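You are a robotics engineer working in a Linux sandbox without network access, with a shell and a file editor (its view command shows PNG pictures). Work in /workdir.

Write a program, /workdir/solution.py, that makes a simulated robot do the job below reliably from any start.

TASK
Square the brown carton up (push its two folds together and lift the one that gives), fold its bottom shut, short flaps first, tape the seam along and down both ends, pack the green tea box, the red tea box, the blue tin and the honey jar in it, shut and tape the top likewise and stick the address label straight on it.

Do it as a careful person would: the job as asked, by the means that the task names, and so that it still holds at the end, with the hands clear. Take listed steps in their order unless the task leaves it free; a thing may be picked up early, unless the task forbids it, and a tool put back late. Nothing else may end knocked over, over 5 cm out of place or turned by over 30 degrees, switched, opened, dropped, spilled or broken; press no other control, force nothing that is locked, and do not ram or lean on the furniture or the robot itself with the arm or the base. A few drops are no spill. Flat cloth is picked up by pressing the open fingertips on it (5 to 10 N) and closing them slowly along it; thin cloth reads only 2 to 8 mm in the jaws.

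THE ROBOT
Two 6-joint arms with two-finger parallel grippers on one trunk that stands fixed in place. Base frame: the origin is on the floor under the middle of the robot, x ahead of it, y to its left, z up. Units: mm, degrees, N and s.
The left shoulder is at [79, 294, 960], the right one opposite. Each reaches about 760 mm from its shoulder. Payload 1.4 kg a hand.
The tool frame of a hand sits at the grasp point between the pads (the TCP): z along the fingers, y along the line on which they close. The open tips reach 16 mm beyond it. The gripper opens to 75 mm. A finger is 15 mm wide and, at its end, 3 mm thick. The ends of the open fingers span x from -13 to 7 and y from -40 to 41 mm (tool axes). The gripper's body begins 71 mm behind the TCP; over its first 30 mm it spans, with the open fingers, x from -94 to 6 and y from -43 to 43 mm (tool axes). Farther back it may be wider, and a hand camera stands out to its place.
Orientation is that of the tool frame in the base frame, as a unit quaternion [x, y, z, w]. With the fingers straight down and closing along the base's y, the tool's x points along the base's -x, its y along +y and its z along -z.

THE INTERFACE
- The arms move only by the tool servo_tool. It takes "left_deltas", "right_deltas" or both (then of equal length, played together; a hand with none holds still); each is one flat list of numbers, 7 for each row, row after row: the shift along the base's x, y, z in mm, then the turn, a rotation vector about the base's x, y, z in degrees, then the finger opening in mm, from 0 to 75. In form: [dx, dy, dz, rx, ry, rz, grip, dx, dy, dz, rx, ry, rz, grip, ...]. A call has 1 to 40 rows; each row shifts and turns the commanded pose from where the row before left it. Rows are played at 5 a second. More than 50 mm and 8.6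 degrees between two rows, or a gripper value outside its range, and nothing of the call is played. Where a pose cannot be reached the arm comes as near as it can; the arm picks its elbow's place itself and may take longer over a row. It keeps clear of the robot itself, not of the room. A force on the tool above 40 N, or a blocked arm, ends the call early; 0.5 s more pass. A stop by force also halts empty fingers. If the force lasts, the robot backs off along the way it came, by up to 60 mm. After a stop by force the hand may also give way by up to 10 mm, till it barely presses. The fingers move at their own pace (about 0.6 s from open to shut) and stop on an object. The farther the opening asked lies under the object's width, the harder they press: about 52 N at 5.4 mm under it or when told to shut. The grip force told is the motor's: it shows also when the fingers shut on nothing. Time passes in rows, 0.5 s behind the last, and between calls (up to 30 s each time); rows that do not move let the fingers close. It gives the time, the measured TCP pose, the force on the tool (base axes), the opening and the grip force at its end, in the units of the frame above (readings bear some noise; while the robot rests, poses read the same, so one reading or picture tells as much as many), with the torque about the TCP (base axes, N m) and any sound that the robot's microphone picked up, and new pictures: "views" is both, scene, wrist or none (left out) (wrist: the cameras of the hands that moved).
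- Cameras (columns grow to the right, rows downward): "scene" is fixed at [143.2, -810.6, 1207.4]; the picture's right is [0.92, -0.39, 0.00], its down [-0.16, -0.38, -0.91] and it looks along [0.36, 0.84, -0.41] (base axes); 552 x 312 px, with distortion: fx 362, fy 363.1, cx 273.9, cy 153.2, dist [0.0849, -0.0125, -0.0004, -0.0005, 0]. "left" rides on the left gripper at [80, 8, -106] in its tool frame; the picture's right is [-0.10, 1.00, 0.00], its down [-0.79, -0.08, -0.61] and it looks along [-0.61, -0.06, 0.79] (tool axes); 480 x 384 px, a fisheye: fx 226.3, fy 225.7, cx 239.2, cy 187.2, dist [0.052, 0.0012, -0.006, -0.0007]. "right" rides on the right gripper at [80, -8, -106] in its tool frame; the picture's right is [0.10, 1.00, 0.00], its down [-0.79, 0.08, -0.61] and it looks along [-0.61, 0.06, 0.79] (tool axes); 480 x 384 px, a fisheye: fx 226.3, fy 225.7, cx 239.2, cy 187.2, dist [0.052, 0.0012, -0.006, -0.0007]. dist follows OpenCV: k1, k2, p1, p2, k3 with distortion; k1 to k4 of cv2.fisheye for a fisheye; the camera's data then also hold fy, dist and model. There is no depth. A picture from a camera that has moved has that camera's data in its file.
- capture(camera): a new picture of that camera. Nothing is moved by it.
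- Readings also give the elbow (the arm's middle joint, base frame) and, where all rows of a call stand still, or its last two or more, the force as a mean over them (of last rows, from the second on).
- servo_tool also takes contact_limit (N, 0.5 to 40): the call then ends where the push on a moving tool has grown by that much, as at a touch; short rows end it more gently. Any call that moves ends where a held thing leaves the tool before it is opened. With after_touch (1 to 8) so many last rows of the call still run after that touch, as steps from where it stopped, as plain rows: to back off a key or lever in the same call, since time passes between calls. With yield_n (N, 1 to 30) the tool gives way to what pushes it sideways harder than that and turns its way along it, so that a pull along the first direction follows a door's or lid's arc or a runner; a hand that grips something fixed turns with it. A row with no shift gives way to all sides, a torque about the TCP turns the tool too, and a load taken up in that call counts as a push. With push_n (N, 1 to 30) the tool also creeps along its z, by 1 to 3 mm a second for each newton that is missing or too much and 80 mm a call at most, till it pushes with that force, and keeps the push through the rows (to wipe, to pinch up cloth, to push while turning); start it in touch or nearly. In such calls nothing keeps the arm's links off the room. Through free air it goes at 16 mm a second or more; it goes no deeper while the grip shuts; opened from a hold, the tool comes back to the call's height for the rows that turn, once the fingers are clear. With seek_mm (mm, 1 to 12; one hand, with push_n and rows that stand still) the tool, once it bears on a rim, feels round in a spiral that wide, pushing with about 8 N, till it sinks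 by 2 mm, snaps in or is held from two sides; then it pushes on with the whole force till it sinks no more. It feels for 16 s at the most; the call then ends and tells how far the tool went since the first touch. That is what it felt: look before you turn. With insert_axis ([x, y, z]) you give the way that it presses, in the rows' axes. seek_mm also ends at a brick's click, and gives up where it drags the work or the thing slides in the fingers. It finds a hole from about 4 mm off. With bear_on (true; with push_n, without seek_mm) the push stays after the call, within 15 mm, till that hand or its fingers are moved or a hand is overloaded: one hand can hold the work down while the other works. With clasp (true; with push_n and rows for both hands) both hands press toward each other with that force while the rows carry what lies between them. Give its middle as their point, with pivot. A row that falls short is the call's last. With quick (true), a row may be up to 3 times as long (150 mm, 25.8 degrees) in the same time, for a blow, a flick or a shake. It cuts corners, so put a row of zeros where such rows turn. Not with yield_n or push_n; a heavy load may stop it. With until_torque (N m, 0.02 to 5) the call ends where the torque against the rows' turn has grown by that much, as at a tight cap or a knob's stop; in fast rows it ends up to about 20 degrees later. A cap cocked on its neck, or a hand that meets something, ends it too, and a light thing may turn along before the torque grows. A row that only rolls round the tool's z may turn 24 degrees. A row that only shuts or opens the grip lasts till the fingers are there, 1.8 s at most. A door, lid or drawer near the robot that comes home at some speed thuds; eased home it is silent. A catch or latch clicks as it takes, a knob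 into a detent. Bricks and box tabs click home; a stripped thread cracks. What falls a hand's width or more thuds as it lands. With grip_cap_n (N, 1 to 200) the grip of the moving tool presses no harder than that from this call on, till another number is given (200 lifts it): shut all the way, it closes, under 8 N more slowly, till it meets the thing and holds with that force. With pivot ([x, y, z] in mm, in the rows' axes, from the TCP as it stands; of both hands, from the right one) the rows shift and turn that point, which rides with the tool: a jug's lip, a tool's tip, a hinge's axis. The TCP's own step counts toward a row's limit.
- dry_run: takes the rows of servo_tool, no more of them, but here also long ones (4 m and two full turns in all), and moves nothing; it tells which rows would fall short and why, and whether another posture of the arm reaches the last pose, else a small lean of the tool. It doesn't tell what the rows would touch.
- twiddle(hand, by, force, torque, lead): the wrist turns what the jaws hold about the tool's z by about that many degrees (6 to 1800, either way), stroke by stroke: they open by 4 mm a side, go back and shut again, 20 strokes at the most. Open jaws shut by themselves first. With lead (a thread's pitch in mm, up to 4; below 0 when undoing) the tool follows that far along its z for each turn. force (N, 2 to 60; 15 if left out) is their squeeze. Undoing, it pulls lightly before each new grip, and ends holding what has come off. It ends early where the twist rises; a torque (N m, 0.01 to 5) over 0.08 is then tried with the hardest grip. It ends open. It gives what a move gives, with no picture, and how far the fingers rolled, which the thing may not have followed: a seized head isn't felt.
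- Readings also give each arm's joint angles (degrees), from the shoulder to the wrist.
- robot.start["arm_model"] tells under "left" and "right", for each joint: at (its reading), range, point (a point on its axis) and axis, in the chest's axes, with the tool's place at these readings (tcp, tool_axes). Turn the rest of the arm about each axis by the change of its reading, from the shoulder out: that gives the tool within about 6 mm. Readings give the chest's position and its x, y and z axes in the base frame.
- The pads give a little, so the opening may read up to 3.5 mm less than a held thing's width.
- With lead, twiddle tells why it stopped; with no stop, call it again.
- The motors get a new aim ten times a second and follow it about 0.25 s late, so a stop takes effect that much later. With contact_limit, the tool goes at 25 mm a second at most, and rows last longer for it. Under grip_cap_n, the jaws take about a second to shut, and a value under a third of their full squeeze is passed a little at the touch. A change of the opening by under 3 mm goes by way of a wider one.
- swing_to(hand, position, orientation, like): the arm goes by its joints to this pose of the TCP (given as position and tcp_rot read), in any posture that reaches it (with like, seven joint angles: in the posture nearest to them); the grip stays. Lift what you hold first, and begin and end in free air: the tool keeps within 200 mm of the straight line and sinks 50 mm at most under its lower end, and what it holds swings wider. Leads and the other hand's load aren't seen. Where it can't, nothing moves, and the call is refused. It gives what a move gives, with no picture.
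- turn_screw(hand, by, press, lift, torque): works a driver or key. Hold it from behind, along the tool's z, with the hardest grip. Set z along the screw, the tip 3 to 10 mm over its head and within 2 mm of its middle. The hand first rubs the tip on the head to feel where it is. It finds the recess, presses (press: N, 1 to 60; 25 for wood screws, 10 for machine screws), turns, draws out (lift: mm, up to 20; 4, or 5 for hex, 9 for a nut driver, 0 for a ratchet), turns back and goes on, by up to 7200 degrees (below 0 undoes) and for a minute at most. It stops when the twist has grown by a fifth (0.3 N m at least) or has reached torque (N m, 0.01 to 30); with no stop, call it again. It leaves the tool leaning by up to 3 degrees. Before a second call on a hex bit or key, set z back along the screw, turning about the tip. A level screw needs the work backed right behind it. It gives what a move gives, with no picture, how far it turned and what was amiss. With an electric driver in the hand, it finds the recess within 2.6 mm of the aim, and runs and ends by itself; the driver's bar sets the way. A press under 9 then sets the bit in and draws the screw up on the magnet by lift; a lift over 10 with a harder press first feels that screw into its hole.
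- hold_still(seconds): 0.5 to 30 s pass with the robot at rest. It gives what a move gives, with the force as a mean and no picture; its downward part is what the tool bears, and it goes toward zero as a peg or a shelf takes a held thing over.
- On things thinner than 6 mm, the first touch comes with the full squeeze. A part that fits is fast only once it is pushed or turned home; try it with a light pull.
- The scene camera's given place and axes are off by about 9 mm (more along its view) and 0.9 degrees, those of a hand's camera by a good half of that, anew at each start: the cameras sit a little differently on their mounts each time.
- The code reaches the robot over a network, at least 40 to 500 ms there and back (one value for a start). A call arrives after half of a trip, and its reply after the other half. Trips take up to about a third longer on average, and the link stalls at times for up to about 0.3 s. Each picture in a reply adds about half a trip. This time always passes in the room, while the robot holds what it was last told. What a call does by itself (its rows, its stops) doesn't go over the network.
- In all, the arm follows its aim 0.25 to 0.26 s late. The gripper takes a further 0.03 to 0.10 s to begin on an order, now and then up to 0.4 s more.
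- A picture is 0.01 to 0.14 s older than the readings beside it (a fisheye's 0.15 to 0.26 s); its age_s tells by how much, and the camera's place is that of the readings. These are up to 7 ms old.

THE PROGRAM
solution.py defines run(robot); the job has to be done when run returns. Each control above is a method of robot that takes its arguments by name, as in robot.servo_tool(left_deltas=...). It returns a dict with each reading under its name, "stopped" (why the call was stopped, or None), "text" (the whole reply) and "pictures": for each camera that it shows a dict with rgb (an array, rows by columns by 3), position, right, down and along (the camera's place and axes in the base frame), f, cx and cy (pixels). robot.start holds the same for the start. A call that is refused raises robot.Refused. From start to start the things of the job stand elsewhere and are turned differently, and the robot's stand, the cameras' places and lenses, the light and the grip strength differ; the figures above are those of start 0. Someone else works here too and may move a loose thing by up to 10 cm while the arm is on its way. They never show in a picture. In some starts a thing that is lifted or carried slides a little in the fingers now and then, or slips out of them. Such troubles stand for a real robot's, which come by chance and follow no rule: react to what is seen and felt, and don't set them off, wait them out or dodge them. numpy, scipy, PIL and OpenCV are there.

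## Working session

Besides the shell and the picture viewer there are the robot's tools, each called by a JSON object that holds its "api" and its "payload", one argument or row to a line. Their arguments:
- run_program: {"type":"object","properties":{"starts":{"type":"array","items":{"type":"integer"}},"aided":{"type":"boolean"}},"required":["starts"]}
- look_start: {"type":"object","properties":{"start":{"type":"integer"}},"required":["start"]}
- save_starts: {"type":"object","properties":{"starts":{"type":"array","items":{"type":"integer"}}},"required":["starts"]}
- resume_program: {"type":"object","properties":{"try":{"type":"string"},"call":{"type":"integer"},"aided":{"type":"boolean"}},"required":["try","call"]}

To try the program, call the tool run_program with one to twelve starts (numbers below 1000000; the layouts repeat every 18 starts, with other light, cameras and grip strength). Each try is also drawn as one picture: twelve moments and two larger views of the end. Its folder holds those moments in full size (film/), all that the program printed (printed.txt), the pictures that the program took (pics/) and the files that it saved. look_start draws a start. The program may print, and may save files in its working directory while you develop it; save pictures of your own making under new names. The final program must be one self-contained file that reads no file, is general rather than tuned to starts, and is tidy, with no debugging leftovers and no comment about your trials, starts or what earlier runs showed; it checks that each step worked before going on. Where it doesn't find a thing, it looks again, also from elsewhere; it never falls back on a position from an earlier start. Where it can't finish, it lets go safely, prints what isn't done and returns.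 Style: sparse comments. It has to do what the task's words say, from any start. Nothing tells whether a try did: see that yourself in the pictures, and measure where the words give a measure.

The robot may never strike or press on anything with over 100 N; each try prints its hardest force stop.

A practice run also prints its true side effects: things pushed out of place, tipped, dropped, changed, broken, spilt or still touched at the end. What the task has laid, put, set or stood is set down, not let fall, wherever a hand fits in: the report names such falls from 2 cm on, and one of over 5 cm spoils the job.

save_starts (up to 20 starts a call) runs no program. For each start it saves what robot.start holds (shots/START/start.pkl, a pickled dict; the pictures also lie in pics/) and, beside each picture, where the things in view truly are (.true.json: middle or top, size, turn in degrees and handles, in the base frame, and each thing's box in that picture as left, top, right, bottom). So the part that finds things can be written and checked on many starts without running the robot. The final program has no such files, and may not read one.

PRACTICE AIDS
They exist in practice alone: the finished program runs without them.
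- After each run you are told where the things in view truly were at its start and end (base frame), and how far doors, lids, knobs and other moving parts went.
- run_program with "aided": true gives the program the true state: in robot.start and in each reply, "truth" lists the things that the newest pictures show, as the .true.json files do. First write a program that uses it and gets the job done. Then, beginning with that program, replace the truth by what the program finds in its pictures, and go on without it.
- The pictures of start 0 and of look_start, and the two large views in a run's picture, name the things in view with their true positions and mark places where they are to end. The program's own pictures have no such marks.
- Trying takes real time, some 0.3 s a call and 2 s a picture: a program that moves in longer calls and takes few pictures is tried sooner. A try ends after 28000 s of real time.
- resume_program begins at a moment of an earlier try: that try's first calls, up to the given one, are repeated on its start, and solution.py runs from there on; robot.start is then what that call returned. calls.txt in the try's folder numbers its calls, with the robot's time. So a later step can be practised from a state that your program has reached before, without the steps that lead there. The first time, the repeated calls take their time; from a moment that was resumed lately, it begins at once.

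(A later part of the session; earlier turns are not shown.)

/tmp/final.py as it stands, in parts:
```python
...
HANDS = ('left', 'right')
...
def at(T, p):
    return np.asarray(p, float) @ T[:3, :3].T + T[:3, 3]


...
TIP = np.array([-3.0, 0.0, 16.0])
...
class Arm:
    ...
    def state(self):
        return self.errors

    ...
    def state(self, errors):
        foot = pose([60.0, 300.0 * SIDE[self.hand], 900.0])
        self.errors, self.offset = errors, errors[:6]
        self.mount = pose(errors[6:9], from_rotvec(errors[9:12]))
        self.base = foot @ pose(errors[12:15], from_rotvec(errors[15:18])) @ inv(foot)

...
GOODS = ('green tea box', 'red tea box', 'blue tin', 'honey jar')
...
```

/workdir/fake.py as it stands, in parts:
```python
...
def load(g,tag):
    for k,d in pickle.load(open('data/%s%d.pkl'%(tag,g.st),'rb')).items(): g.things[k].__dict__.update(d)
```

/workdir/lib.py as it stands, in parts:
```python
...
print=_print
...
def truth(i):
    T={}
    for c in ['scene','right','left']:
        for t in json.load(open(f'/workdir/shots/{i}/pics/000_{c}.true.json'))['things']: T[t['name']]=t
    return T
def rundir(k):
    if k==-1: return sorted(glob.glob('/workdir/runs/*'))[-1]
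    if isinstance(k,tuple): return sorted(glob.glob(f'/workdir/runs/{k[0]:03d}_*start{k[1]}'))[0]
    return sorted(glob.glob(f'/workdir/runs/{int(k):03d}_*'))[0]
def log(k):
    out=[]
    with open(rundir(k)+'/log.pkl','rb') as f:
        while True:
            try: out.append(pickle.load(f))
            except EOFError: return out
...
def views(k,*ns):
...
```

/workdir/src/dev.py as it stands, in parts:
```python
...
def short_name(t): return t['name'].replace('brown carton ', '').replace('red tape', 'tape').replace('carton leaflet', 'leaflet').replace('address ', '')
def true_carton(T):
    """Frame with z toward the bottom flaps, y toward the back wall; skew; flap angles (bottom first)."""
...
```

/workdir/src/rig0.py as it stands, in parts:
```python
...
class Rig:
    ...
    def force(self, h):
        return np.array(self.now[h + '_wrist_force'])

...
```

```bash
cd /workdir && cat > t.py <<'E'
from lib import *
for s,a,b in ((20,38,82),(58,38,72)):
  print(s)
  for r in log((69,s)):
    if a<=r['n']<=b:
        T={short_name(t):t for t in r['truth']}; K,sk=true_carton(T)
        f=lambda v:str(np.round(v).astype(int).tolist()).replace(',','')
        print(r['n'],*[h[0]+f(at(r['tool'][h],TIP))+f(10*r['tool'][h][:3,2])+f(r[h+'_wrist_force']) for h in HANDS if at(r['tool'][h],TIP)[2]<790], '' if K is None else f(K[:3,3])+f(Rot.from_matrix(K[:3,:3]).as_euler('ZYX',degrees=True)))
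E
python3 t.py
```

```text
20
38 [339 -280 746][-90 0 90]
39 [339 -280 746][-90 0 90]
40 l[339 -83 760][0 -1 -10][-3 4 1] [339 -280 746][-90 0 90]
41 l[338 -84 741][0 -1 -10][-2 4 4] [339 -280 746][-90 0 90]
42 l[340 -82 742][0 -1 -10][2 -2 3] [339 -280 746][-90 0 90]
43 l[340 -82 741][0 -1 -10][-3 2 4] [339 -280 746][-90 0 90]
44 l[340 -82 742][0 -1 -10][0 1 2] [339 -280 746][-90 0 90]
45 l[340 -82 742][0 -1 -10][1 0 2] r[342 -477 760][0 3 -10][-1 0 -1] [339 -280 746][-90 0 90]
46 l[340 -82 742][0 -1 -10][0 0 2] r[342 -477 741][0 3 -10][0 0 3] [339 -280 746][-90 0 90]
47 l[340 -82 742][0 -1 -10][0 0 2] r[342 -478 741][1 3 -10][2 -1 4] [339 -280 746][-90 0 90]
48 l[340 -82 742][0 -1 -10][-1 0 3] r[342 -477 741][1 3 -10][2 -3 6] [339 -280 746][-90 0 90]
49 l[344 -101 742][0 -1 -10][-4 7 1] r[342 -474 741][1 3 -10][-2 -4 6] [339 -289 746][-91 0 90]
50 l[377 -104 742][0 -3 -10][2 1 6] r[346 -478 741][1 3 -9][-2 -3 4] [354 -292 746][-95 0 90]
51 l[418 -108 759][1 -3 -9][0 0 0] r[368 -502 760][2 3 -9][-1 1 0] [354 -293 746][-95 0 90]
52 l[418 -108 759][1 -3 -9][0 -1 -1] [354 -293 746][-95 0 90]
53 l[418 -108 759][1 -3 -9][-1 0 -1] [354 -293 746][-95 0 90]
54 [354 -293 746][-95 0 90]
55 [354 -293 746][-95 0 90]
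56 [354 -293 746][-95 0 90]
57 l[374 -92 758][0 -2 -10][-4 6 1] [354 -293 746][-95 0 90]
58 l[373 -93 742][0 -2 -10][1 0 5] [354 -293 746][-95 0 90]
59 l[373 -93 742][0 -2 -10][0 2 4] [354 -293 746][-95 0 90]
60 l[373 -93 742][0 -2 -10][1 2 7] [354 -293 746][-95 0 90]
61 l[373 -93 742][0 -2 -10][-1 2 6] [354 -293 746][-95 0 90]
62 l[373 -93 742][0 -2 -10][0 2 5] r[338 -489 757][1 3 -10][0 -1 1] [354 -293 746][-95 0 90]
63 l[373 -93 742][0 -2 -10][0 3 6] r[338 -490 741][1 3 -10][1 1 4] [354 -293 746][-95 0 90]
64 l[373 -93 742][0 -2 -10][1 3 7] r[338 -489 740][1 3 -10][-4 2 6] [354 -293 746][-95 0 90]
65 l[373 -93 742][0 -2 -10][0 2 6] r[338 -490 740][1 3 -9][-1 2 5] [354 -293 746][-95 0 90]
66 l[373 -117 744][1 -3 -10][4 -2 2] r[338 -486 741][1 3 -10][-2 -5 5] [353 -304 746][-95 0 90]
67 l[377 -116 742][0 -3 -10][-1 2 8] r[341 -488 741][1 3 -9][-4 -5 7] [353 -303 747][-95 0 90]
68 l[415 -113 751][2 -3 -9][0 1 0] r[370 -507 757][2 3 -9][0 0 -1] [353 -303 746][-95 0 90]
69 r[370 -507 757][2 3 -9][0 -1 1] [353 -303 746][-95 0 90]
70 r[370 -507 757][2 3 -9][0 0 0] [353 -303 746][-95 0 90]
71 [353 -303 746][-95 0 90]
72 [353 -303 746][-95 0 90]
73 [353 -303 746][-95 0 90]
74 l[324 -103 749][0 -1 -10][1 0 1] [353 -303 746][-95 0 90]
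75 l[322 -103 741][0 -1 -10][-1 4 6] [353 -303 746][-95 0 90]
76 l[322 -102 741][0 -1 -10][-1 1 7] [353 -303 746][-95 0 90]
77 l[322 -102 741][0 -1 -10][0 1 5] [353 -303 746][-95 0 90]
78 l[322 -102 741][0 -1 -10][-1 1 7] [353 -303 746][-95 0 90]
79 l[322 -102 741][0 -1 -10][0 2 7] r[292 -496 755][2 2 -10][0 0 1] [353 -303 746][-95 0 90]
80 l[322 -102 742][0 -2 -10][0 0 1] r[291 -491 744][2 2 -10][0 1 0] [355 -295 746][-96 0 90]
81 l[322 -102 742][0 -2 -10][0 0 0] r[292 -492 743][2 2 -10][0 0 1] [355 -295 746][-96 0 90]
82 l[322 -102 742][0 -2 -10][0 0 1] r[293 -492 743][2 2 -10][1 0 -1] [355 -295 746][-96 0 90]
58
38 [312 -214 746][-72 0 90]
39 [312 -214 746][-72 0 90]
40 l[263 -22 761][-2 0 -10][-3 2 1] [312 -214 746][-72 0 90]
41 l[262 -22 741][-2 0 -10][-1 2 4] [312 -214 746][-72 0 90]
42 l[264 -22 741][-2 0 -10][-2 2 4] [312 -214 746][-72 0 90]
43 l[264 -22 741][-2 0 -10][-2 2 4] [312 -214 746][-72 0 90]
44 l[263 -22 741][-2 0 -10][-1 -1 4] [312 -214 746][-72 0 90]
45 l[263 -21 741][-2 0 -10][0 1 4] r[390 -397 760][0 2 -10][-1 0 1] [312 -214 746][-72 0 90]
46 l[263 -21 741][-2 0 -10][0 0 3] r[391 -398 741][0 2 -10][0 0 6] [312 -214 746][-72 0 90]
47 l[263 -21 741][-2 0 -10][-1 0 3] r[391 -397 741][0 2 -10][0 -2 2] [312 -214 746][-72 0 90]
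48 l[263 -21 741][-2 0 -10][-1 0 4] r[391 -397 741][0 2 -10][1 0 5] [312 -214 746][-72 0 90]
49 l[272 -40 742][-2 0 -10][1 1 3] r[389 -395 741][0 2 -10][-1 -5 6] [315 -222 746][-72 0 90]
50 l[377 -42 742][1 0 -10][-1 1 6] r[376 -415 741][2 2 -10][3 -1 3] [359 -233 746][-89 0 90]
51 l[415 -41 760][2 0 -10][4 -4 -1] r[354 -429 760][1 2 -10][0 -1 -1] [359 -233 746][-89 0 90]
52 r[354 -430 760][1 2 -10][0 0 0] [359 -233 746][-89 0 90]
53 r[354 -430 760][1 2 -10][0 1 -1] [359 -233 746][-89 0 90]
54 [359 -233 746][-89 0 90]
55 [359 -233 746][-89 0 90]
56 [359 -233 746][-89 0 90]
57 l[322 -29 757][0 -1 -10][0 0 0] [359 -233 746][-89 0 90]
58 l[321 -29 741][0 -1 -10][0 2 7] [359 -233 746][-89 0 90]
59 l[321 -29 741][0 -1 -10][-2 4 5] [359 -233 746][-89 0 90]
60 l[321 -29 742][0 -1 -10][-1 3 6] [359 -233 746][-89 0 90]
61 l[320 -30 742][0 -1 -10][-1 4 6] [359 -233 746][-89 0 90]
62 l[320 -29 742][0 -1 -10][0 3 7] r[326 -424 756][1 3 -9][0 0 1] [359 -233 746][-89 0 90]
63 l[320 -29 742][0 -1 -10][0 3 5] r[325 -424 741][1 3 -9][0 0 7] [359 -233 746][-89 0 90]
64 l[320 -29 742][0 -1 -10][0 3 7] r[325 -425 741][1 3 -9][0 0 6] [359 -233 746][-89 0 90]
65 l[320 -29 742][0 -1 -10][-1 4 6] r[325 -425 741][1 3 -9][1 -1 10] [359 -233 746][-89 0 90]
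66 l[323 -52 742][0 -1 -10][-1 6 3] r[325 -422 742][1 3 -9][-2 -4 8] [361 -240 746][-89 0 90]
67 l[337 -54 741][0 -1 -10][-5 6 5] r[326 -423 742][2 3 -9][0 -2 10] [365 -245 746][-91 0 90]
68 l[367 -40 755][0 -1 -10][2 -2 -2] r[309 -426 756][2 3 -9][0 0 -2] [365 -245 746][-91 0 90]
69 r[309 -426 756][2 3 -9][1 0 -1] [365 -245 746][-91 0 90]
70 r[309 -426 756][2 3 -9][1 1 0] [365 -245 746][-91 0 90]
71 [365 -245 746][-91 0 90]
72 [365 -245 746][-91 0 90]
```

```bash
cd /workdir && ls runs | tail -50 | tr '\n' ' '; ls runs/069_start20 | grep -v "^view\|^state"; for r in 064 065 066 067 068; do f=$(ls runs/${r}_*/*.py 2>/dev/null | head -1); echo $f; [ -n "$f" ] && grep -A7 "def slides" $f | grep -E "return|yield" ; done
```

```text
054_start1 055_start1 056_start1 057_start1 058_start0 058_start10 058_start11 058_start17 058_start2 058_start3 058_start4 058_start5 058_start6 058_start7 058_start8 058_start9 059_start8 060_start17 061_start21 061_start22 061_start26 061_start27 061_start29 061_start33 062_start33 063_start26 064_start26 065_start26 066_start26 066_start30 066_start31 066_start39 066_start40 066_start45 066_start47 066_start51 067_start40 068_start26 069_start18 069_start20 069_start23 069_start24 069_start28 069_start32 069_start34 069_start35 069_start57 069_start58 069_start63 069_start65 calls.txt
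film
film.png
log.pkl
out.txt
pics
printed.txt
solution.py
runs/064_start26/solution.py
                return ground(carton) @ pose([75 - SIDE[h] * (189 + min(off, 9.0)), v, 2 * max(off, 9.0) - 19])
            yield self.clasp(self.stages(place, 0.0), frame, 3.0, dict.fromkeys(HANDS, POINTING), dict.fromkeys(HANDS, 0),
runs/065_start26/solution.py
                return ground(carton) @ pose([75 - SIDE[h] * (189 + min(off, 9.0)), v, 2 * max(off, 9.0) - 19])
            yield self.clasp(self.stages(place, 8.0), frame, 3.0, dict.fromkeys(HANDS, POINTING), dict.fromkeys(HANDS, 0),
runs/066_start26/solution.py
                return ground(carton) @ pose([75 - SIDE[h] * (189 + min(off, 9.0)), v, 2 * max(off, 9.0) - 19])
            yield self.clasp(self.stages(place, 8.0), frame, 3.0, dict.fromkeys(HANDS, POINTING), dict.fromkeys(HANDS, 0),
runs/067_start40/solution.py
runs/068_start26/solution.py
```

```bash
cd /workdir && cat >> lib.py <<'E'
def rows(k,a,b,hands=HANDS,thing=None,q=False):
  f=lambda v:str(np.round(v).astype(int).tolist()).replace(',','')
  calls={int(l.split()[0].strip(':.')):l for l in open(rundir(k)+'/calls.txt') if l.split()[0].strip(':.').isdigit()}
  for r in log(k):
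    if a<=r['n']<=b:
        T={short_name(t):t for t in r.get('truth',[])}; K,sk=true_carton(T)
        print(r['n'],'%.0f'%r['time_s'],*[h[0]+f(at(r['tool'][h],TIP))+f(10*r['tool'][h][:3,2])+'o%.0f'%r[h+'_opening']+(f(np.delete(r[h+'_joint angles'],2))+f(r['sent'][h]-np.delete(r[h+'_joint angles'],2)) if q else '') for h in hands],
              (f(T[thing]['centre'])+' %.0f'%T[thing].get('turn',0) if thing in T else '-') if thing else '' if K is None else f(K[:3,3])+f(Rot.from_matrix(K[:3,:3]).as_euler('ZYX',degrees=True)))
E
cat > t.py <<'E'
from lib import *
rows((69,20),144,167,['left'],q=True)
print(log((69,20))[5]['truth'][3])
E
python3 t.py
```

```text
144 397 l[374 -163 911][-1 -6 -8]o75[44 56 44 58 60 50][0 -1 1 -1 0 0] [355 -296 746][-96 0 90]
145 398 l[375 -162 911][-1 -6 -8]o0[44 56 44 58 60 50][0 -1 1 -1 0 0] [355 -296 746][-96 0 90]
146 403 l[235 -176 750][3 -3 -9]o0[75 53 78 29 100 -16][2 -1 2 -2 2 -3] [355 -296 746][-96 0 90]
147 404 l[235 -175 749][3 -3 -9]o0[75 54 78 29 100 -16][0 0 0 0 0 0] [355 -296 746][-96 0 90]
148 405 l[235 -176 750][3 -3 -9]o0[75 53 78 29 100 -16][0 0 0 0 0 0] [355 -296 746][-96 0 90]
149 406 l[235 -176 750][3 -3 -9]o0[75 53 78 29 100 -16][0 2 2 -2 0 0] [355 -296 746][-96 0 90]
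150 407 l[235 -176 750][3 -3 -9]o0[75 53 78 29 100 -16][0 0 0 0 0 0] [355 -296 746][-96 0 90]
151 408 l[235 -176 750][3 -3 -9]o0[75 53 78 29 100 -16][0 0 0 0 0 0] [355 -296 746][-96 0 90]
152 409 l[235 -175 749][3 -3 -9]o0[75 53 78 29 100 -16][1 -4 5 1 1 1] [355 -296 746][-96 0 90]
153 410 l[235 -175 749][3 -3 -9]o0[75 53 78 29 100 -16][0 0 0 0 0 0] [355 -296 746][-96 0 90]
154 411 l[235 -175 749][3 -3 -9]o0[75 53 78 29 100 -16][0 0 0 0 0 0] [355 -296 746][-96 0 90]
155 412 l[235 -175 749][3 -3 -9]o0[75 53 78 29 100 -16][0 0 0 0 0 0] [355 -296 746][-96 0 90]
156 414 l[235 -175 749][3 -3 -9]o0[75 53 78 29 100 -16][0 0 0 0 0 0] [355 -296 746][-96 0 90]
157 420 l[350 441 1008][2 1 -10]o0[-25 8 86 74 90 0][0 -1 1 0 0 0] [369 -289 746][-110 0 90]
158 421 l[350 441 1008][2 1 -10]o0[-25 8 86 74 90 0][0 -1 1 0 0 0] [370 -289 746][-110 0 90]
159 426 l[350 441 1008][2 1 -10]o0[-25 8 86 74 90 0][0 -1 1 0 0 0] [369 -289 746][-110 0 90]
160 428 l[350 441 1008][2 1 -10]o0[-25 8 86 74 90 0][0 -1 1 0 0 0] [369 -289 746][-110 0 90]
161 434 l[353 -168 919][-1 -5 -8]o0[46 52 49 60 62 73][0 0 1 -1 0 0] [370 -289 746][-110 0 90]
162 435 l[351 -170 918][-1 -5 -8]o75[46 52 50 59 62 73][0 0 1 0 0 0] [370 -289 746][-110 0 90]
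163 441 l[351 -169 918][-1 -5 -8]o0[46 52 50 59 62 73][0 0 1 0 0 0] [370 -289 746][-110 0 90]
164 444 l[379 -89 745][0 -2 -10]o0[45 66 53 53 78 24][0 2 0 0 2 -4] [369 -294 746][-110 0 90]
165 444 l[378 -89 744][0 -2 -10]o0[45 66 53 53 78 24][0 0 0 0 0 0] [369 -294 746][-110 0 90]
166 446 l[378 -89 744][0 -2 -10]o0[45 66 53 53 78 24][0 0 0 0 0 0] [369 -294 746][-110 0 90]
167 447 l[377 -89 741][0 -2 -10]o0[45 66 54 52 77 24][0 3 1 -1 1 0] [369 -294 746][-110 0 90]
{'name': 'blue tin', 'centre': [379.0, 20.0, 760.0], 'size': [58.0, 58.0, 40.0], 'yaw': -56.0, 'tilt': 0, 'foot_top_z': [740.0, 780.0]}
```

```bash
cd /workdir && cat > t.py <<'E'
from lib import *
for s in (18,20,23,28,32,34,57,58,63):
    B={h:[] for h in HANDS}
    for p in sorted(glob.glob(rundir((69,s))+'/state*')):
        e=pickle.load(open(p,'rb'))['self']
        for h in HANDS: B[h].append(e['bias'][h])
    print(s,*[(np.mean(B[h][1:],0).round(1),np.std(B[h][1:],0).round(1)) for h in HANDS if len(B[h])>1])
E
python3 t.py | sed 's/array//g'; grep -n "" runs/069_start23/out.txt | sed -n '/== s4/,$p' | cut -c1-190 | head -30
```

```text
18 (([-0. ,  0.1,  0.3, -0.4,  0. , -0.2]), ([0.1, 0.3, 0.4, 0.7, 0.1, 0.2])) (([ 0. , -0.1, -0.1,  0.1, -0.3,  0.1]), ([0.2, 0.2, 0.3, 0.5, 0.4, 0.1]))
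20
23 (([-0.1, -0.2,  0.3, -0.5, -0.2,  0.2]), ([0. , 0.1, 0.1, 0.5, 0.1, 0.1])) (([ 0. , -0.1, -0.3,  0.2, -0. , -0.1]), ([0. , 0.3, 0.3, 0.2, 0.1, 0.1]))
28 (([-0. , -0.4,  0.3, -0.2, -0.1, -0.2]), ([0.3, 0.3, 0.5, 0.5, 0.2, 0.2])) (([-0.1,  0.1, -0.4,  0.3, -0.2, -0.1]), ([0.1, 0.3, 0.2, 0.2, 0.2, 0.3]))
32 (([ 0. , -0.4,  0.9, -0.8, -0.1,  0.1]), ([0.1, 0.5, 0.6, 0.6, 0.2, 0.2])) (([ 0.1, -0. ,  0.2, -0.2, -0.1,  0.1]), ([0.1, 0.3, 0.4, 0.3, 0.2, 0.2]))
34 (([-0.3, -0.1,  0.1, -0.1, -0.3, -0. ]), ([0.2, 0.2, 0.2, 0.3, 0.3, 0.2])) (([ 0.2,  0.1,  0. ,  0. , -0.1,  0.3]), ([0.2, 0.4, 0.5, 0.5, 0.3, 0.3]))
57 (([ 0.1, -0.6,  0.6,  0. ,  0.2,  0.2]), ([0.4, 0.5, 0.7, 1. , 0.3, 0.4])) (([-0.1,  0.2,  0. , -0. , -0.3, -0. ]), ([0.3, 0.4, 0.5, 0.7, 0.4, 0.2]))
58 (([-0.1, -0.2,  0.4, -0.3, -0. , -0.1]), ([0.1, 0.4, 0.6, 0.4, 0.2, 0.2])) (([ 0.1,  0.2, -0.2, -0.2, -0.2, -0. ]), ([0.2, 0.3, 0.6, 0.8, 0.3, 0.4]))
63 (([-0.2,  0.2, -0.5,  0.4, -0.1,  0.1]), ([0.1, 0.3, 0.4, 0.4, 0.2, 0.3])) (([ 0.2,  0.1, -0.1,  0.2, -0. ,  0.2]), ([0.2, 0.3, 0.3, 0.4, 0.4, 0.4]))
27:#230 t596 == s4 [90 87 52 92 37] dC[-2 -2 -2][0 0 0] bb52 bt2 fb45 lb93 lw90 rb87
28:#257 t648 grasp 0.83 [-1.3 1.3 1.2 1.3] dC[-2 -4 -2][0 0 0] bb90 fb90 lb93 lw90 rb90
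29:#258 ['heard: thud']
30:#259 ['stopped in row 1 (right hand): the held thing left the tool; the commanded pose is now the measured one']
31:#261 TROUBLE a move was cut short seal:1710 tape:1668 settle:770 move:715 play:732
32:why deed l 5.7 5:carton25=-0.3
33:#283 t701 lead 2.7 dC[-53 3 2][-0 2 4] bb53 fb53 lb93 lw90 rb87
34:#299 t734 lead 2.7 dC[31 6 -1][0 0 -7] bb43 fb48 lb93 lw90 rb86
35:why drag_gun r 4.9 2:carton48=-0.1
36:#377 TROUBLE the right arm cannot reach [484 -732 829] seal:1710 tape:1644 take_gun:1561 travel:942 reach:691
37:#396 t998 lead 2.7 dC[26 -6 -1][0 0 -0] bb44 fb48 lb92 lw90 rb86
38:why drag_gun r 2.1
39:#487 TROUBLE the tape gun is not where it should be seal:1710 tape:1644 take_gun:1559 drag_gun:1549 review:1013
40:EXC Failed('the tape gun is not where it should be') run:2106 attempt:1961 seal:1710 tape:1644 take_gun:1559 drag_gun:1549 review:1013
```

```bash
cd /workdir && sed -i "s/T\[thing\].get('turn',0)/T[thing].get('yaw',0)+' t%.0f'%T[thing].get('tilt',0)/; s/' %.0f'%T\[thing\].get('yaw',0)+/(' %.0f'%T[thing].get('yaw',0))+/" lib.py && cat > t.py <<'E'
from lib import *
rows((69,23),236,272,['right'],'tape gun')
print([ (t['name'],t['centre'],t['size']) for r in log((69,23))[25:30] for t in r['truth'] if 'nap' in t['name']][:1])
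names={}
for s in (18,20,23,24,28,32,34,35,57,58,63,65):
    for r in log((69,s))[:40]:
        for t in r['truth']:
            if 'carton' not in t['name'] and short_name(t) not in (*GOODS,'tape gun','label','label feeder'): names[(s,t['name'])]=(t['centre'],t['size'])
for k,v in names.items(): print(k,*v)
E
python3 t.py; cat runs/069_start23/printed.txt | head
```

```text
236 614 r[413 -495 813][3 1 -9]o66 [468 -466 769] 10 t0
237 616 r[413 -495 813][3 1 -9]o66 [468 -466 769] 10 t0
238 617 r[413 -495 789][3 1 -9]o66 [468 -466 769] 10 t0
239 618 r[412 -492 787][3 1 -9]o66 [468 -466 769] 10 t0
240 619 r[414 -494 790][3 1 -9]o66 [468 -466 769] 10 t0
241 620 r[413 -495 755][3 1 -9]o66 [468 -466 769] 10 t0
242 621 r[412 -493 752][3 1 -9]o66 [468 -466 769] 10 t0
243 622 r[412 -493 752][3 1 -9]o66 [468 -466 769] 10 t0
244 623 r[413 -495 754][3 1 -9]o22 [461 -456 769] 26 t0
245 626 r[414 -495 834][3 1 -9]o22 [462 -457 850] 25 t0
246 629 r[413 -495 833][3 1 -9]o22 [462 -457 850] 25 t0
247 630 r[413 -495 833][3 1 -9]o22 [462 -457 850] 25 t0
248 631 r[413 -495 833][3 1 -9]o22 [462 -457 850] 25 t0
249 632 r[413 -495 833][3 1 -9]o22 [462 -457 850] 25 t0
250 633 r[413 -495 833][3 1 -9]o22 [462 -457 850] 25 t0
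251 634 r[414 -495 834][3 1 -9]o22 [462 -457 850] 25 t0
252 636 r[414 -495 834][3 1 -9]o22 [462 -457 850] 25 t0
253 637 r[414 -495 834][3 1 -9]o22 [462 -457 850] 25 t0
254 638 r[414 -495 834][3 1 -9]o22 [462 -457 850] 25 t0
255 639 r[414 -495 834][3 1 -9]o22 [462 -457 850] 25 t0
256 647 r[548 -313 1061][8 6 -3]o22 [561 -332 1019] -5 t90
257 648 r[548 -313 1061][8 6 -3]o22 [561 -332 1019] -4 t90
258 649 r[539 -297 1081][8 6 -3]o23 -
259 650 r[540 -295 1077][8 6 -3]o0 -
260 651 r[540 -295 1077][8 6 -3]o0 -
261 652 r[540 -295 1077][8 6 -3]o0 -
262 653 r[540 -295 1077][8 6 -3]o0 -
263 654 r[540 -295 1077][8 6 -3]o0 -
264 655 r[545 -295 1084][8 6 -3]o0 -
265 657 r[524 -314 1110][8 6 -3]o0 -
266 662 r[524 -314 1109][8 6 -3]o0 -
267 663 r[515 -313 1087][7 6 -3]o0 -
268 664 r[515 -314 1085][7 6 -3]o60 -
269 668 r[323 -434 1016][2 -1 -10]o60 -
270 673 r[324 -218 1080][3 0 -9]o60 -
271 674 r[324 -218 1081][3 0 -9]o75 -
272 678 r[323 -218 1082][3 0 -9]o75 -
[]Traceback (most recent call last):
  File "/workdir/t.py", line 8, in <module>
    if 'carton' not in t['name'] and short_name(t) not in (*GOODS,'tape gun','label','label feeder'): names[(s,t['name'])]=(t['centre'],t['size'])
                                                                                                                                        ~^^^^^^^^
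KeyError: 'size'
```

```bash
cd /workdir && grep -H "left the tool\|thud" runs/0[4-6]*/out.txt | cut -c1-120; cat > t.py <<'E'
from lib import *
names={}
for s in (18,20,23,24,28,32,34,35,57,58,63,65):
    for r in log((69,s)):
        for t in r.get('truth',[]):
            if 'carton' not in t['name'] and short_name(t) not in (*GOODS,'tape gun','label','label feeder'): names.setdefault((s,t['name']),(t['centre'],t.get('size'),t.get('yaw')))
for k,v in names.items(): print(k,*v)
E
python3 t.py | grep -v "tape gun\|label feeder" | head -40
```

```text
runs/061_start26/out.txt:#361 ['stopped in row 2 (right hand): the held thing left the tool; the commanded pose is now t
runs/065_start26/out.txt:#364 ['stopped in row 3 (right hand): the held thing left the tool; the commanded pose is now t
runs/066_start26/out.txt:#482 ['stopped in row 7 (right hand): the held thing left the tool; the commanded pose is now t
runs/066_start40/out.txt:#588 ['stopped in row 7 (left hand): the held thing left the tool; the commanded pose is now th
runs/066_start40/out.txt:#789 ['stopped in row 11 (left hand): the held thing left the tool; the commanded pose is now t
runs/069_start23/out.txt:#258 ['heard: thud']
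runs/069_start23/out.txt:#259 ['stopped in row 1 (right hand): the held thing left the tool; the commanded pose is now t
runs/069_start24/out.txt:#378 ['stopped in row 29 (right hand): the held thing left the tool; the commanded pose is now 
runs/069_start28/out.txt:#449 ['stopped in row 7 (left hand): the held thing left the tool; the commanded pose is now th
runs/069_start34/out.txt:#675 ['stopped in row 3 (right hand): the held thing left the tool; the commanded pose is now t
runs/069_start65/out.txt:#422 ['heard: thud, thud, thud, thud']
(18, 'red napkin') [512.0, -920.0, 755.0] None None
(23, 'red napkin') [462.0, -870.0, 755.0] None None
(24, 'red napkin') [412.0, -920.0, 755.0] None None
(28, 'red napkin') [362.0, -1020.0, 755.0] None None
(32, 'red napkin') [512.0, -970.0, 755.0] None None
(34, 'red napkin') [512.0, -1020.0, 755.0] None None
(35, 'red napkin') [462.0, -920.0, 755.0] None None
(57, 'red napkin') [512.0, -920.0, 755.0] None None
(58, 'red napkin') [362.0, -920.0, 755.0] None None
(63, 'red napkin') [362.0, -1070.0, 755.0] None None
(65, 'red napkin') [562.0, -1070.0, 755.0] None None
```

View /workdir/runs/069_start23/film.png

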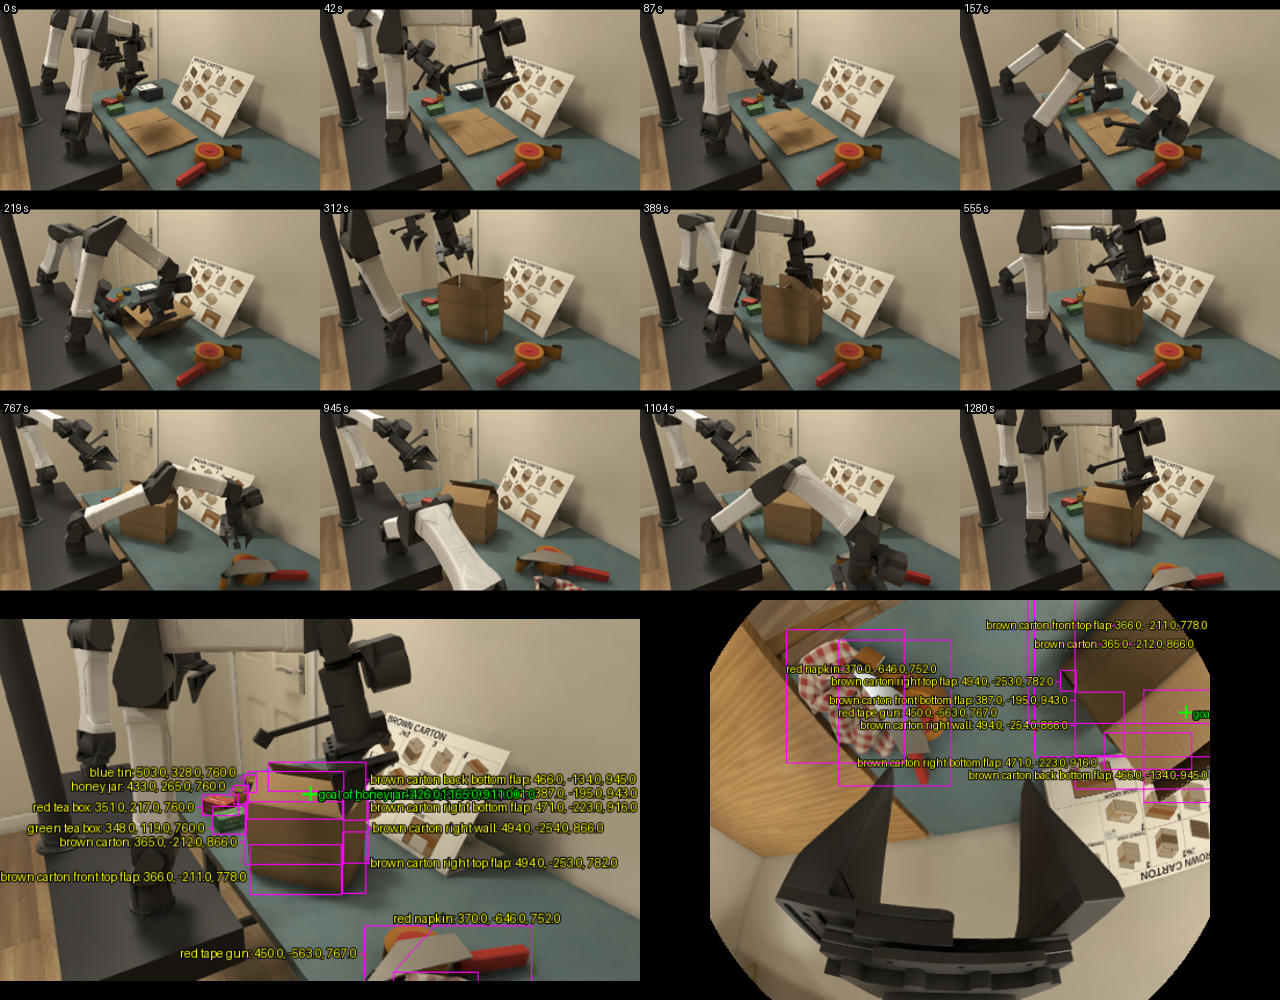

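```bash
cd /workdir && sed -n '/== s4/,$p' runs/069_start24/out.txt | cut -c1-170 | head -14; echo; sed -n '/#675/,$p' runs/069_start34/out.txt | cut -c1-170 | head -14; echo;  sed -n '/== s10/,$p' runs/069_start35/out.txt | cut -c1-170 | head; cat > t.py <<'E'
from lib import *
for s,a in ((23,256),(24,376),(34,672)):
    last=None
    for r in log((69,s)):
        for t in r.get('truth',[]):
            if t['name']=='red tape gun' and r['n']>=a:
                e=np.array([*t['centre'],t['yaw'],t['tilt']])
                if last is None or np.abs(e-last).max()>8: print(s,r['n'],e,t.get('foot_top_z'),at(r['tool']['right'],TIP).round()); last=e
E
python3 t.py; cat src/shape.py
```

```text
#354 t818 == s4 [90 87 52 92 48] dC[-1 -1 0][0 0 0] bb52 fb48 lb92 lw90 rb87
#378 ['stopped in row 29 (right hand): the held thing left the tool; the commanded pose is now the measured one']
#380 TROUBLE a move was cut short seal:1710 tape:1665 travel:947 travel:807 move:715 play:732
why deed l 10.5 6:carton25=-0.8
#400 TROUBLE a flap is not in the hand seal:1709 align:1329 deed:1202
why deed l 3.9 6:carton7=0.1
#417 TROUBLE a flap is not in the hand seal:1709 align:1329 deed:1202
EXC Failed('a flap is not in the hand') run:2106 attempt:1961 seal:1709 align:1329 deed:1202

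#675 ['stopped in row 3 (right hand): the held thing left the tool; the commanded pose is now the measured one']
#677 TROUBLE a move was cut short seal:1710 tape:1690 leave_gun:1598 settle:762 move:715 play:732
#701 MOVED tape gun [-13 12 0]
#749 TROUBLE the right arm cannot reach [524 -686 829] seal:1712 take_gun:1561 travel:942 reach:691
#828 TROUBLE the tape gun is not in the hand seal:1712 take_gun:1568
EXC Failed('the tape gun is not in the hand') run:2106 attempt:1961 seal:1712 take_gun:1568

#458 t1212 == s10 [90 -1 -1 0 25] dC[-1 -0 -2][-0 -0 0] lw90
#465 TROUBLE a flap is not in the hand shut:1440 splay:1336 deed:1202
#486 TROUBLE a flap is not in the hand shut:1440 splay:1336 deed:1202
#507 TROUBLE a flap is not in the hand shut:1440 splay:1336 deed:1202
EXC Failed('a flap is not in the hand') run:2106 attempt:1961 shut:1440 splay:1336 deed:1202
23 256 [ 561. -332. 1019.   -5.   90.] [864.0, 1173.0] [ 548. -313. 1061.]
23 308 [ 599. -600.  767.  154.  176.] [727.0, 808.0] [ 437. -373.  825.]
23 331 [ 570. -559.  769.  137.  179.] [738.0, 799.0] [ 549. -620.  770.]
23 332 [ 572. -540.  767.  135.  177.] [729.0, 806.0] [ 554. -624.  779.]
23 473 [ 475. -552.  767.  161.  176.] [726.0, 808.0] [ 516. -516.  776.]
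23 476 [ 450. -563.  767.  165.  176.] [727.0, 808.0] [ 463. -516.  811.]
24 376 [ 409. -456.  849.   20.    0.] [820.0, 879.0] [ 356. -492.  833.]
24 385 [ 594. -552.  769.  120.    0.] [740.0, 798.0] [ 482. -536. 1185.]
34 672 [301. -16. 945. -57.  90.] [780.0, 1110.0] [283.  22. 979.]
34 673 [ 664. -426. 1139.   25.   78.] [1009.0, 1269.0] [ 632. -462. 1168.]
34 674 [ 521. -625.  784.   39.   32.] [716.0, 853.0] [ 486. -633.  824.]
34 675 [ 520. -623.  769.   40.    0.] [740.0, 798.0] [ 490. -638.  815.]
34 701 [ 506. -611.  769.   21.    0.] [740.0, 798.0] [ 422. -691.  770.]
34 703 [ 503. -608.  769.    9.    0.] [740.0, 798.0] [ 418. -688.  808.]
34 730 [ 502. -608.  769.   -3.    0.] [740.0, 798.0] [ 420. -692.  769.]
34 799 [ 495. -596.  769.  -15.    0.] [740.0, 798.0] [ 464. -645.  762.]


TEAL, CARD, GREEN, RED, GOLD, BLUE, WHITE, DARK, TAPE = range(9)


class Prism:
    """A convex prism along its own z; colour is that of its ends, or None where they are not looked for."""

    def __init__(self, outline, low, high, colour):
        p = np.array(outline, float)
        along = np.roll(p, -1, 0) - p
        size = np.linalg.norm(along, axis=1)
        out = np.column_stack([along[:, 1], -along[:, 0], 0 * size]) / size[:, None]
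        self.low, self.high, self.colour = low, high, colour
        self.corners = np.vstack([np.column_stack([p, z + 0 * size]) for z in (low, high)])
        self.normals = np.vstack([out, -Z, Z])
        self.levels = (self.corners @ self.normals.T).max(0)
        spots = [(k, (i + 0.5) / n) for k, n in enumerate(np.ceil(size / 14.0).astype(int)) for i in range(n)]
        self.rim = np.array([(*(p[k] + t * along[k]), 0.0) for k, t in spots])
        self.out = out[[k for k, _ in spots]]

    def box(self, T):
        frame, half = box(T, self.corners.min(0), self.corners.max(0))
        return frame, half[len(self.corners) > 8:]

    def cast(self, origin, rays):
        """Distance along each ray to the prism."""
        slope = rays @ self.normals.T
        slope[np.abs(slope) < 1e-9] = 1e-9
        t = (self.levels - self.normals @ origin) / slope
        near, far = np.where(slope < 0, t, -np.inf).max(-1), np.where(slope > 0, t, np.inf).min(-1)
        return np.where((near < far) & (near > 0), near, np.inf)


def slab(lo, hi, colour=None):
    return Prism([(lo[0], lo[1]), (hi[0], lo[1]), (hi[0], hi[1]), (lo[0], hi[1])], lo[2], hi[2], colour)


def drum(centre, radius, low, high, colour=None):
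    a = np.arange(0, 360, 20)
    return Prism(centre + radius / cd(10) * np.column_stack([cd(a), sd(a)]), low, high, colour)


GOODS = ('green tea box', 'red tea box', 'blue tin', 'honey jar')
SHAPES = {
    'green tea box': [slab((-42.5, -26, 0), (42.5, 26, 40), GREEN)],
    'red tea box': [slab((-42.5, -26, 0), (42.5, 26, 40), RED)],
    'blue tin': [drum((0, 0), 28.5, 0, 39.5, GOLD)],
    'honey jar': [drum((0, 0), 23, 0, 30), drum((0, 0), 21.5, 30, 40.5, GOLD)],
    'label feeder': [slab((-60, -49, 0), (60, 59.5, 73.5), DARK), slab((-38.5, -83.3, 74.5), (38.5, 32, 75), WHITE)],
    'label': [slab((-57, -38, -0.5), (57, 38, 0), WHITE)],
    'tape gun': [slab((-153, -27.5, 11), (-23, -7.5, 45), RED), drum((36, 8), 54, 0, 53, TAPE),
                 drum((36, 8), 36.5, 53, 54, RED), drum((141.5, -50.5), 12, 0, 54, DARK), slab((85, -45, 0), (138, 0, 5))],
    'leaflet': [slab((-210, 0, -120), (210, 322, 0), WHITE)],
}


class Thing:
    """Something on the table; its state is x, y, z and heading."""

    def __init__(self, name, state):
        self.name, self.state = name, np.array(state, float)

    def changed(self, state):
        twin = copy.copy(self)
        twin.state = np.array(state, float)
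        return twin

    @property
    def T(self):
        return pose(self.state[:3], turn(Z, self.state[3]))

    def parts(self):
        T = self.T @ spun(X, 54.5) if self.name == 'leaflet' else self.T
        return [(T, prism) for prism in SHAPES[self.name]]

    def boxes(self):
        return [prism.box(T) for T, prism in self.parts()]


LENGTH, WIDTH, HEIGHT, BOARD, FLAP = 220.0, 150.0, 101.5, 3.5, 75.8
LID = HEIGHT / 2 + BOARD
RIGHT, BACK, LEFT, FRONT = range(4)
SKEW, NEAR, FAR = 4, slice(5, 9), slice(9, 13)
CREASES = [HEIGHT / 2 - BOARD, HEIGHT / 2] * 2
WALLS = [slab((-n / 2 - 1, -c, -BOARD / 2), (n / 2 + 1, c, BOARD / 2), CARD) for n, c in zip([WIDTH, LENGTH] * 2, CREASES)]
FLAPS = [slab((2.8 - n / 2, 0, -BOARD / 2), (n / 2 - 2.8, FLAP, BOARD / 2), CARD) for n in [WIDTH, LENGTH] * 4]


class Carton(Thing):
    """T lies in the middle, with x along the length and z toward the end being worked on; roll turns it about x.

    The state goes on with the angle between the walls and those of the four near and the four far flaps.
    """

    def __init__(self, x, y, yaw):
        super().__init__('carton', [x, y, TABLE + 6.2, yaw, 2.1] + [0.0] * 8)
        self.roll = 90.0

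    @property
    def T(self):
        return super().T @ spun(X, self.roll)

    def wall(self, k):
        skew = self.state[SKEW]
        side = pose(WIDTH / 2 * turn(Z, skew)[:, 0]) if k % 2 else pose(LENGTH / 2 * X, turn(Z, skew - 180.0))
        return spun(Z, 180.0 * (k // 2)) @ side @ pose(BOARD / 2 * Y)

    def hinge(self, k, angle=None):
        """Frame of flap k in the carton: x along its crease, y out of the carton, z toward its edge."""
        angle = self.state[5 + k] if angle is None else angle
        return self.wall(k % 4) @ spun(Y, 180.0 * (k // 4)) @ pose(CREASES[k % 4] * Z, turn(X, angle))

    def parts(self):
        frames = np.array([self.hinge(k) for k in range(8)] + [self.wall(k) for k in range(4)])
        return list(zip(self.T @ frames @ spun(X, 90.0), FLAPS + WALLS))

    def folded(self, angles):
        state = self.state.copy()
        for k, angle in angles.items():
            state[5 + k] = angle
        return self.changed(state)

    def sheared(self, skew):
        """The same carton with its front wall left where it is."""
        state = self.state.copy()
        state[:3] = at(self.T, WIDTH / 2 * (turn(Z, skew) - turn(Z, state[SKEW]))[:, 0])
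        state[SKEW] = skew
        return self.changed(state)

    def reversed(self):
        """The same carton, told from its other end."""
        order = np.array([RIGHT, FRONT, LEFT, BACK])
        twin = self.changed([*self.state[:SKEW], 180.0 - self.state[SKEW], *self.state[FAR][order], *self.state[NEAR][order]])
        twin.roll = wrap(self.roll + 180.0)
        return twin

    @property
    def closed(self):
        return self.state[FAR].min() > 80.0

    @property
    def place(self):
        return np.array([*self.state[[0, 1, 3]], self.roll])

    def placed(self, x, y, yaw, roll):
        """The same carton resting on the table elsewhere."""
        twin = self.changed([x, y, 0.0, yaw, *self.state[SKEW:]])
        twin.roll = roll
        twin.state[2] = TABLE - min(at(T, prism.corners)[:, 2].min() for T, prism in twin.parts())
        return twin
```

```bash
cd /workdir && sed -n '/^def fit/,$p' src/cam.py; sed -n 71,95p lib.py; cat > t.py <<'E'
from lib import *
V=views((69,35))
for v in V:
    if 300<v.n<490 and 'carton' in v.things: 
        s=v.things['carton'].state[5:9].round()
        if not np.array_equal(s,globals().get('l')): print(v.n,s,[v.truth[f'{k} top flap']['now'] for k in ('right','back','left','front')]); l=s
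print([v.n for v in V if 430<v.n<490])
E
python3 t.py
```

```text
def fit(views, things, spreads, others=(), reaches=(12, 7, 4, 2.5), arms=()):
    """Lays the things' edges on those in the pictures, trimming the named arms too.

    Returns for each thing the share and the number of its rim points in sight that then lie on an edge.
    """
    owners = [*things, *arms]
    spreads = [np.array(s, float) for s in spreads] + [DOUBT] * len(arms)
    free = [np.flatnonzero(s) for s in spreads]
    ends = np.cumsum([0] + [len(f) for f in free])
    means = [t.state.copy() for t in things] + [USUAL] * len(arms)
    x = np.concatenate([((o.state - m)[f] / s[f]) for o, m, s, f in zip(owners, means, spreads, free)])
    hiding = [part for thing in others for part in thing.parts()]

    def nudged(n, d=0.0):
        state = means[n].copy()
        state[free[n]] += (x[ends[n]:ends[n + 1]] + d) * spreads[n][free[n]]
        owners[n].state = state
        return owners[n]

    for reach in reaches:
        moves = [motions(lambda d: np.array([T for T, _ in nudged(n, d).parts()]), len(free[n]), 0.01) for n in range(len(things))]
        lists = [nudged(n).parts() for n in range(len(things))]
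        first = np.cumsum([0] + [len(parts) for parts in lists])
        rows, misses, whose, good = [], [], [], []
        for view in views:
            P, found, normal, part, ok = view.edges(sum(lists, []), hiding, reach)
            px = view.project(P)
            slope = ((view.project(P + np.eye(3)[:, None]) - px) * normal).sum(-1).T
            P = np.column_stack([P, np.ones(len(P))])
            J, owner = np.zeros((len(P), len(x))), np.searchsorted(first, part, 'right') - 1
            for n, move in enumerate(moves):
                m = owner == n
                J[m, ends[n]:ends[n + 1]] = np.einsum('pa,jpab,pb->pj', slope[m], move[:, part[m] - first[n]], P[m])
            if view.arm in arms:
                n = owners.index(view.arm)
                move = motions(lambda d: nudged(n, d) and view.place(), len(free[n]), 0.01)
                J[:, ends[n]:ends[n + 1]] = -np.einsum('pa,jab,pb->pj', slope, move, P)
                nudged(n)
            rows.append(J), misses.append(((px - found) * normal).sum(1)), whose.append(owner), good.append(ok)
        J, miss, whose, good = map(np.concatenate, (rows, misses, whose, good))
        step = np.zeros(len(x))
        for scale in np.geomspace(reach, 0.25 * reach, 6):
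            weight = good / (1.0 + ((miss + J @ step) / scale) ** 2) / (1.0 + 0.25 * reach) ** 2
            step = -np.linalg.solve((J.T * weight) @ J + np.eye(len(x)), (J.T * weight) @ miss + x)
        x += step
        for n in range(len(owners)):
            nudged(n)
        for view in views:
            view.T = view.place()
    close = good & (np.abs(miss + J @ step) < 1.6)
    return [(close[whose == n].sum() / ((whose == n).sum() + 3.0), close[whose == n].sum()) for n in range(len(things))]


def search(views, thing, xs, ys, turns, inset, taken):
    """Shifts and turns the thing to where its colours best fill its outline, and tells how well they do."""
    shifts = grid(xs, ys, [0.0], turns)
    centre, parts = thing.state[:3], thing.parts()
    total, count = np.zeros(len(shifts)), np.zeros(len(shifts))
    for view in views:
        P, out, _, _, colour, alike = view.rims(parts, (), inset)
        P, out, colour = [a[~alike][::1 + (~alike).sum() // 50] for a in (P, out, colour)]
        for c in np.unique(colour):
            probes = np.vstack([P[colour == c] + s * inset * out[colour == c] for s in (-1, 1)]) - centre
            image = np.dstack([cv2.GaussianBlur(likeness(view.rgb, c), (0, 0), 1.5), view.clear])
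            seen = np.concatenate([sample(image, view.project(probes @ turn(Z, -s[:, 3]) + (centre + s[:, :3])[:, None]))
                                   for s in np.array_split(shifts, 1 + len(shifts) // 4000)])
            inner, outer = np.split(seen, 2, 1)
            weight = inner[..., 1] * outer[..., 1] / len(P)
            total += (weight * inner[..., 0] * (1.0 - 0.8 * outer[..., 0])).sum(1)
            count += weight.sum(1)
    score = total / (count + 0.25 + 0.05 * len(views))
    for spot in taken:
        score *= np.linalg.norm(centre[:2] + shifts[:, :2] - spot, axis=1) > 40.0
    thing.state = thing.state + np.pad(shifts[score.argmax()], (0, len(thing.state) - 4))
    return score.max()
def draw(v,things,others=(),reach=2.5,sc=1):
    im=cv2.resize(np.clip(v.rgb,0,255).astype(np.uint8),None,fx=sc,fy=sc,interpolation=cv2.INTER_CUBIC)
    P,m,n,part,ok=v.edges([p for t in things for p in t.parts()],[p for t in others for p in t.parts()],reach); px=v.project(P)
    for p,a,o in zip(px,m,ok):
        p,a=[tuple(int(x) for x in (z+.5)*sc) for z in (p,a)]
        if o: cv2.line(im,p,a,(255,0,255))
        cv2.circle(im,p,1,(0,255,0) if o else (255,0,0),-1)
    return im[:int(280*sc)]
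EDGES=[300,215,157,314,168,244,195,253,365,151,153,360,190,304,294,252,297,245]
class Fake:
    class Refused(Exception): pass
    fake=True
    def __init__(s,st):
        s.start=dict(start(st),text='',stopped=None); s.T={h:chain(h,np.delete(s.start[h+'_joint angles'],2))[0] for h in HANDS}; s.t=0
    def servo_tool(s,**k):
        r=dict(s.start)
        for h in HANDS:
            for row in np.reshape(k.get(h+'_deltas',[]),(-1,7)):
                assert np.linalg.norm(row[:3])<50 and np.linalg.norm(row[3:6])<8.6,row
                s.T[h]=pose(s.T[h][:3,3]+row[:3],from_rotvec(row[3:6])@s.T[h][:3,:3])
            r[h+'_joint angles']=list(np.insert(joints(h,s.T[h])[0],2,0))
        s.t+=.7+k.get('seconds',0)+max(len(k.get(h+'_deltas',[])) for h in HANDS)/35
        r['time_s']=s.t; r['pictures']={}
        return r
    hold_still=servo_tool
302 [90. 90. 90. 90.] [-0.0, 1.0, 0.0, 1.5]
337 [-0.  1.  1.  0.] [-0.0, 1.2, 0.0, 1.5]
344 [-1.  0. -2. 28.] [-0.0, 1.2, 0.0, 1.5]
367 [-2.  1. -1. 29.] [-0.0, 1.2, 0.0, 1.5]
412 [-1. -1.  0. 26.] [-0.0, -0.4, 0.0, 0.3]
438 [-1. -1.  0. 25.] [-0.0, -0.4, 0.0, 0.3]
[432, 438, 456, 458, 474, 476]
```

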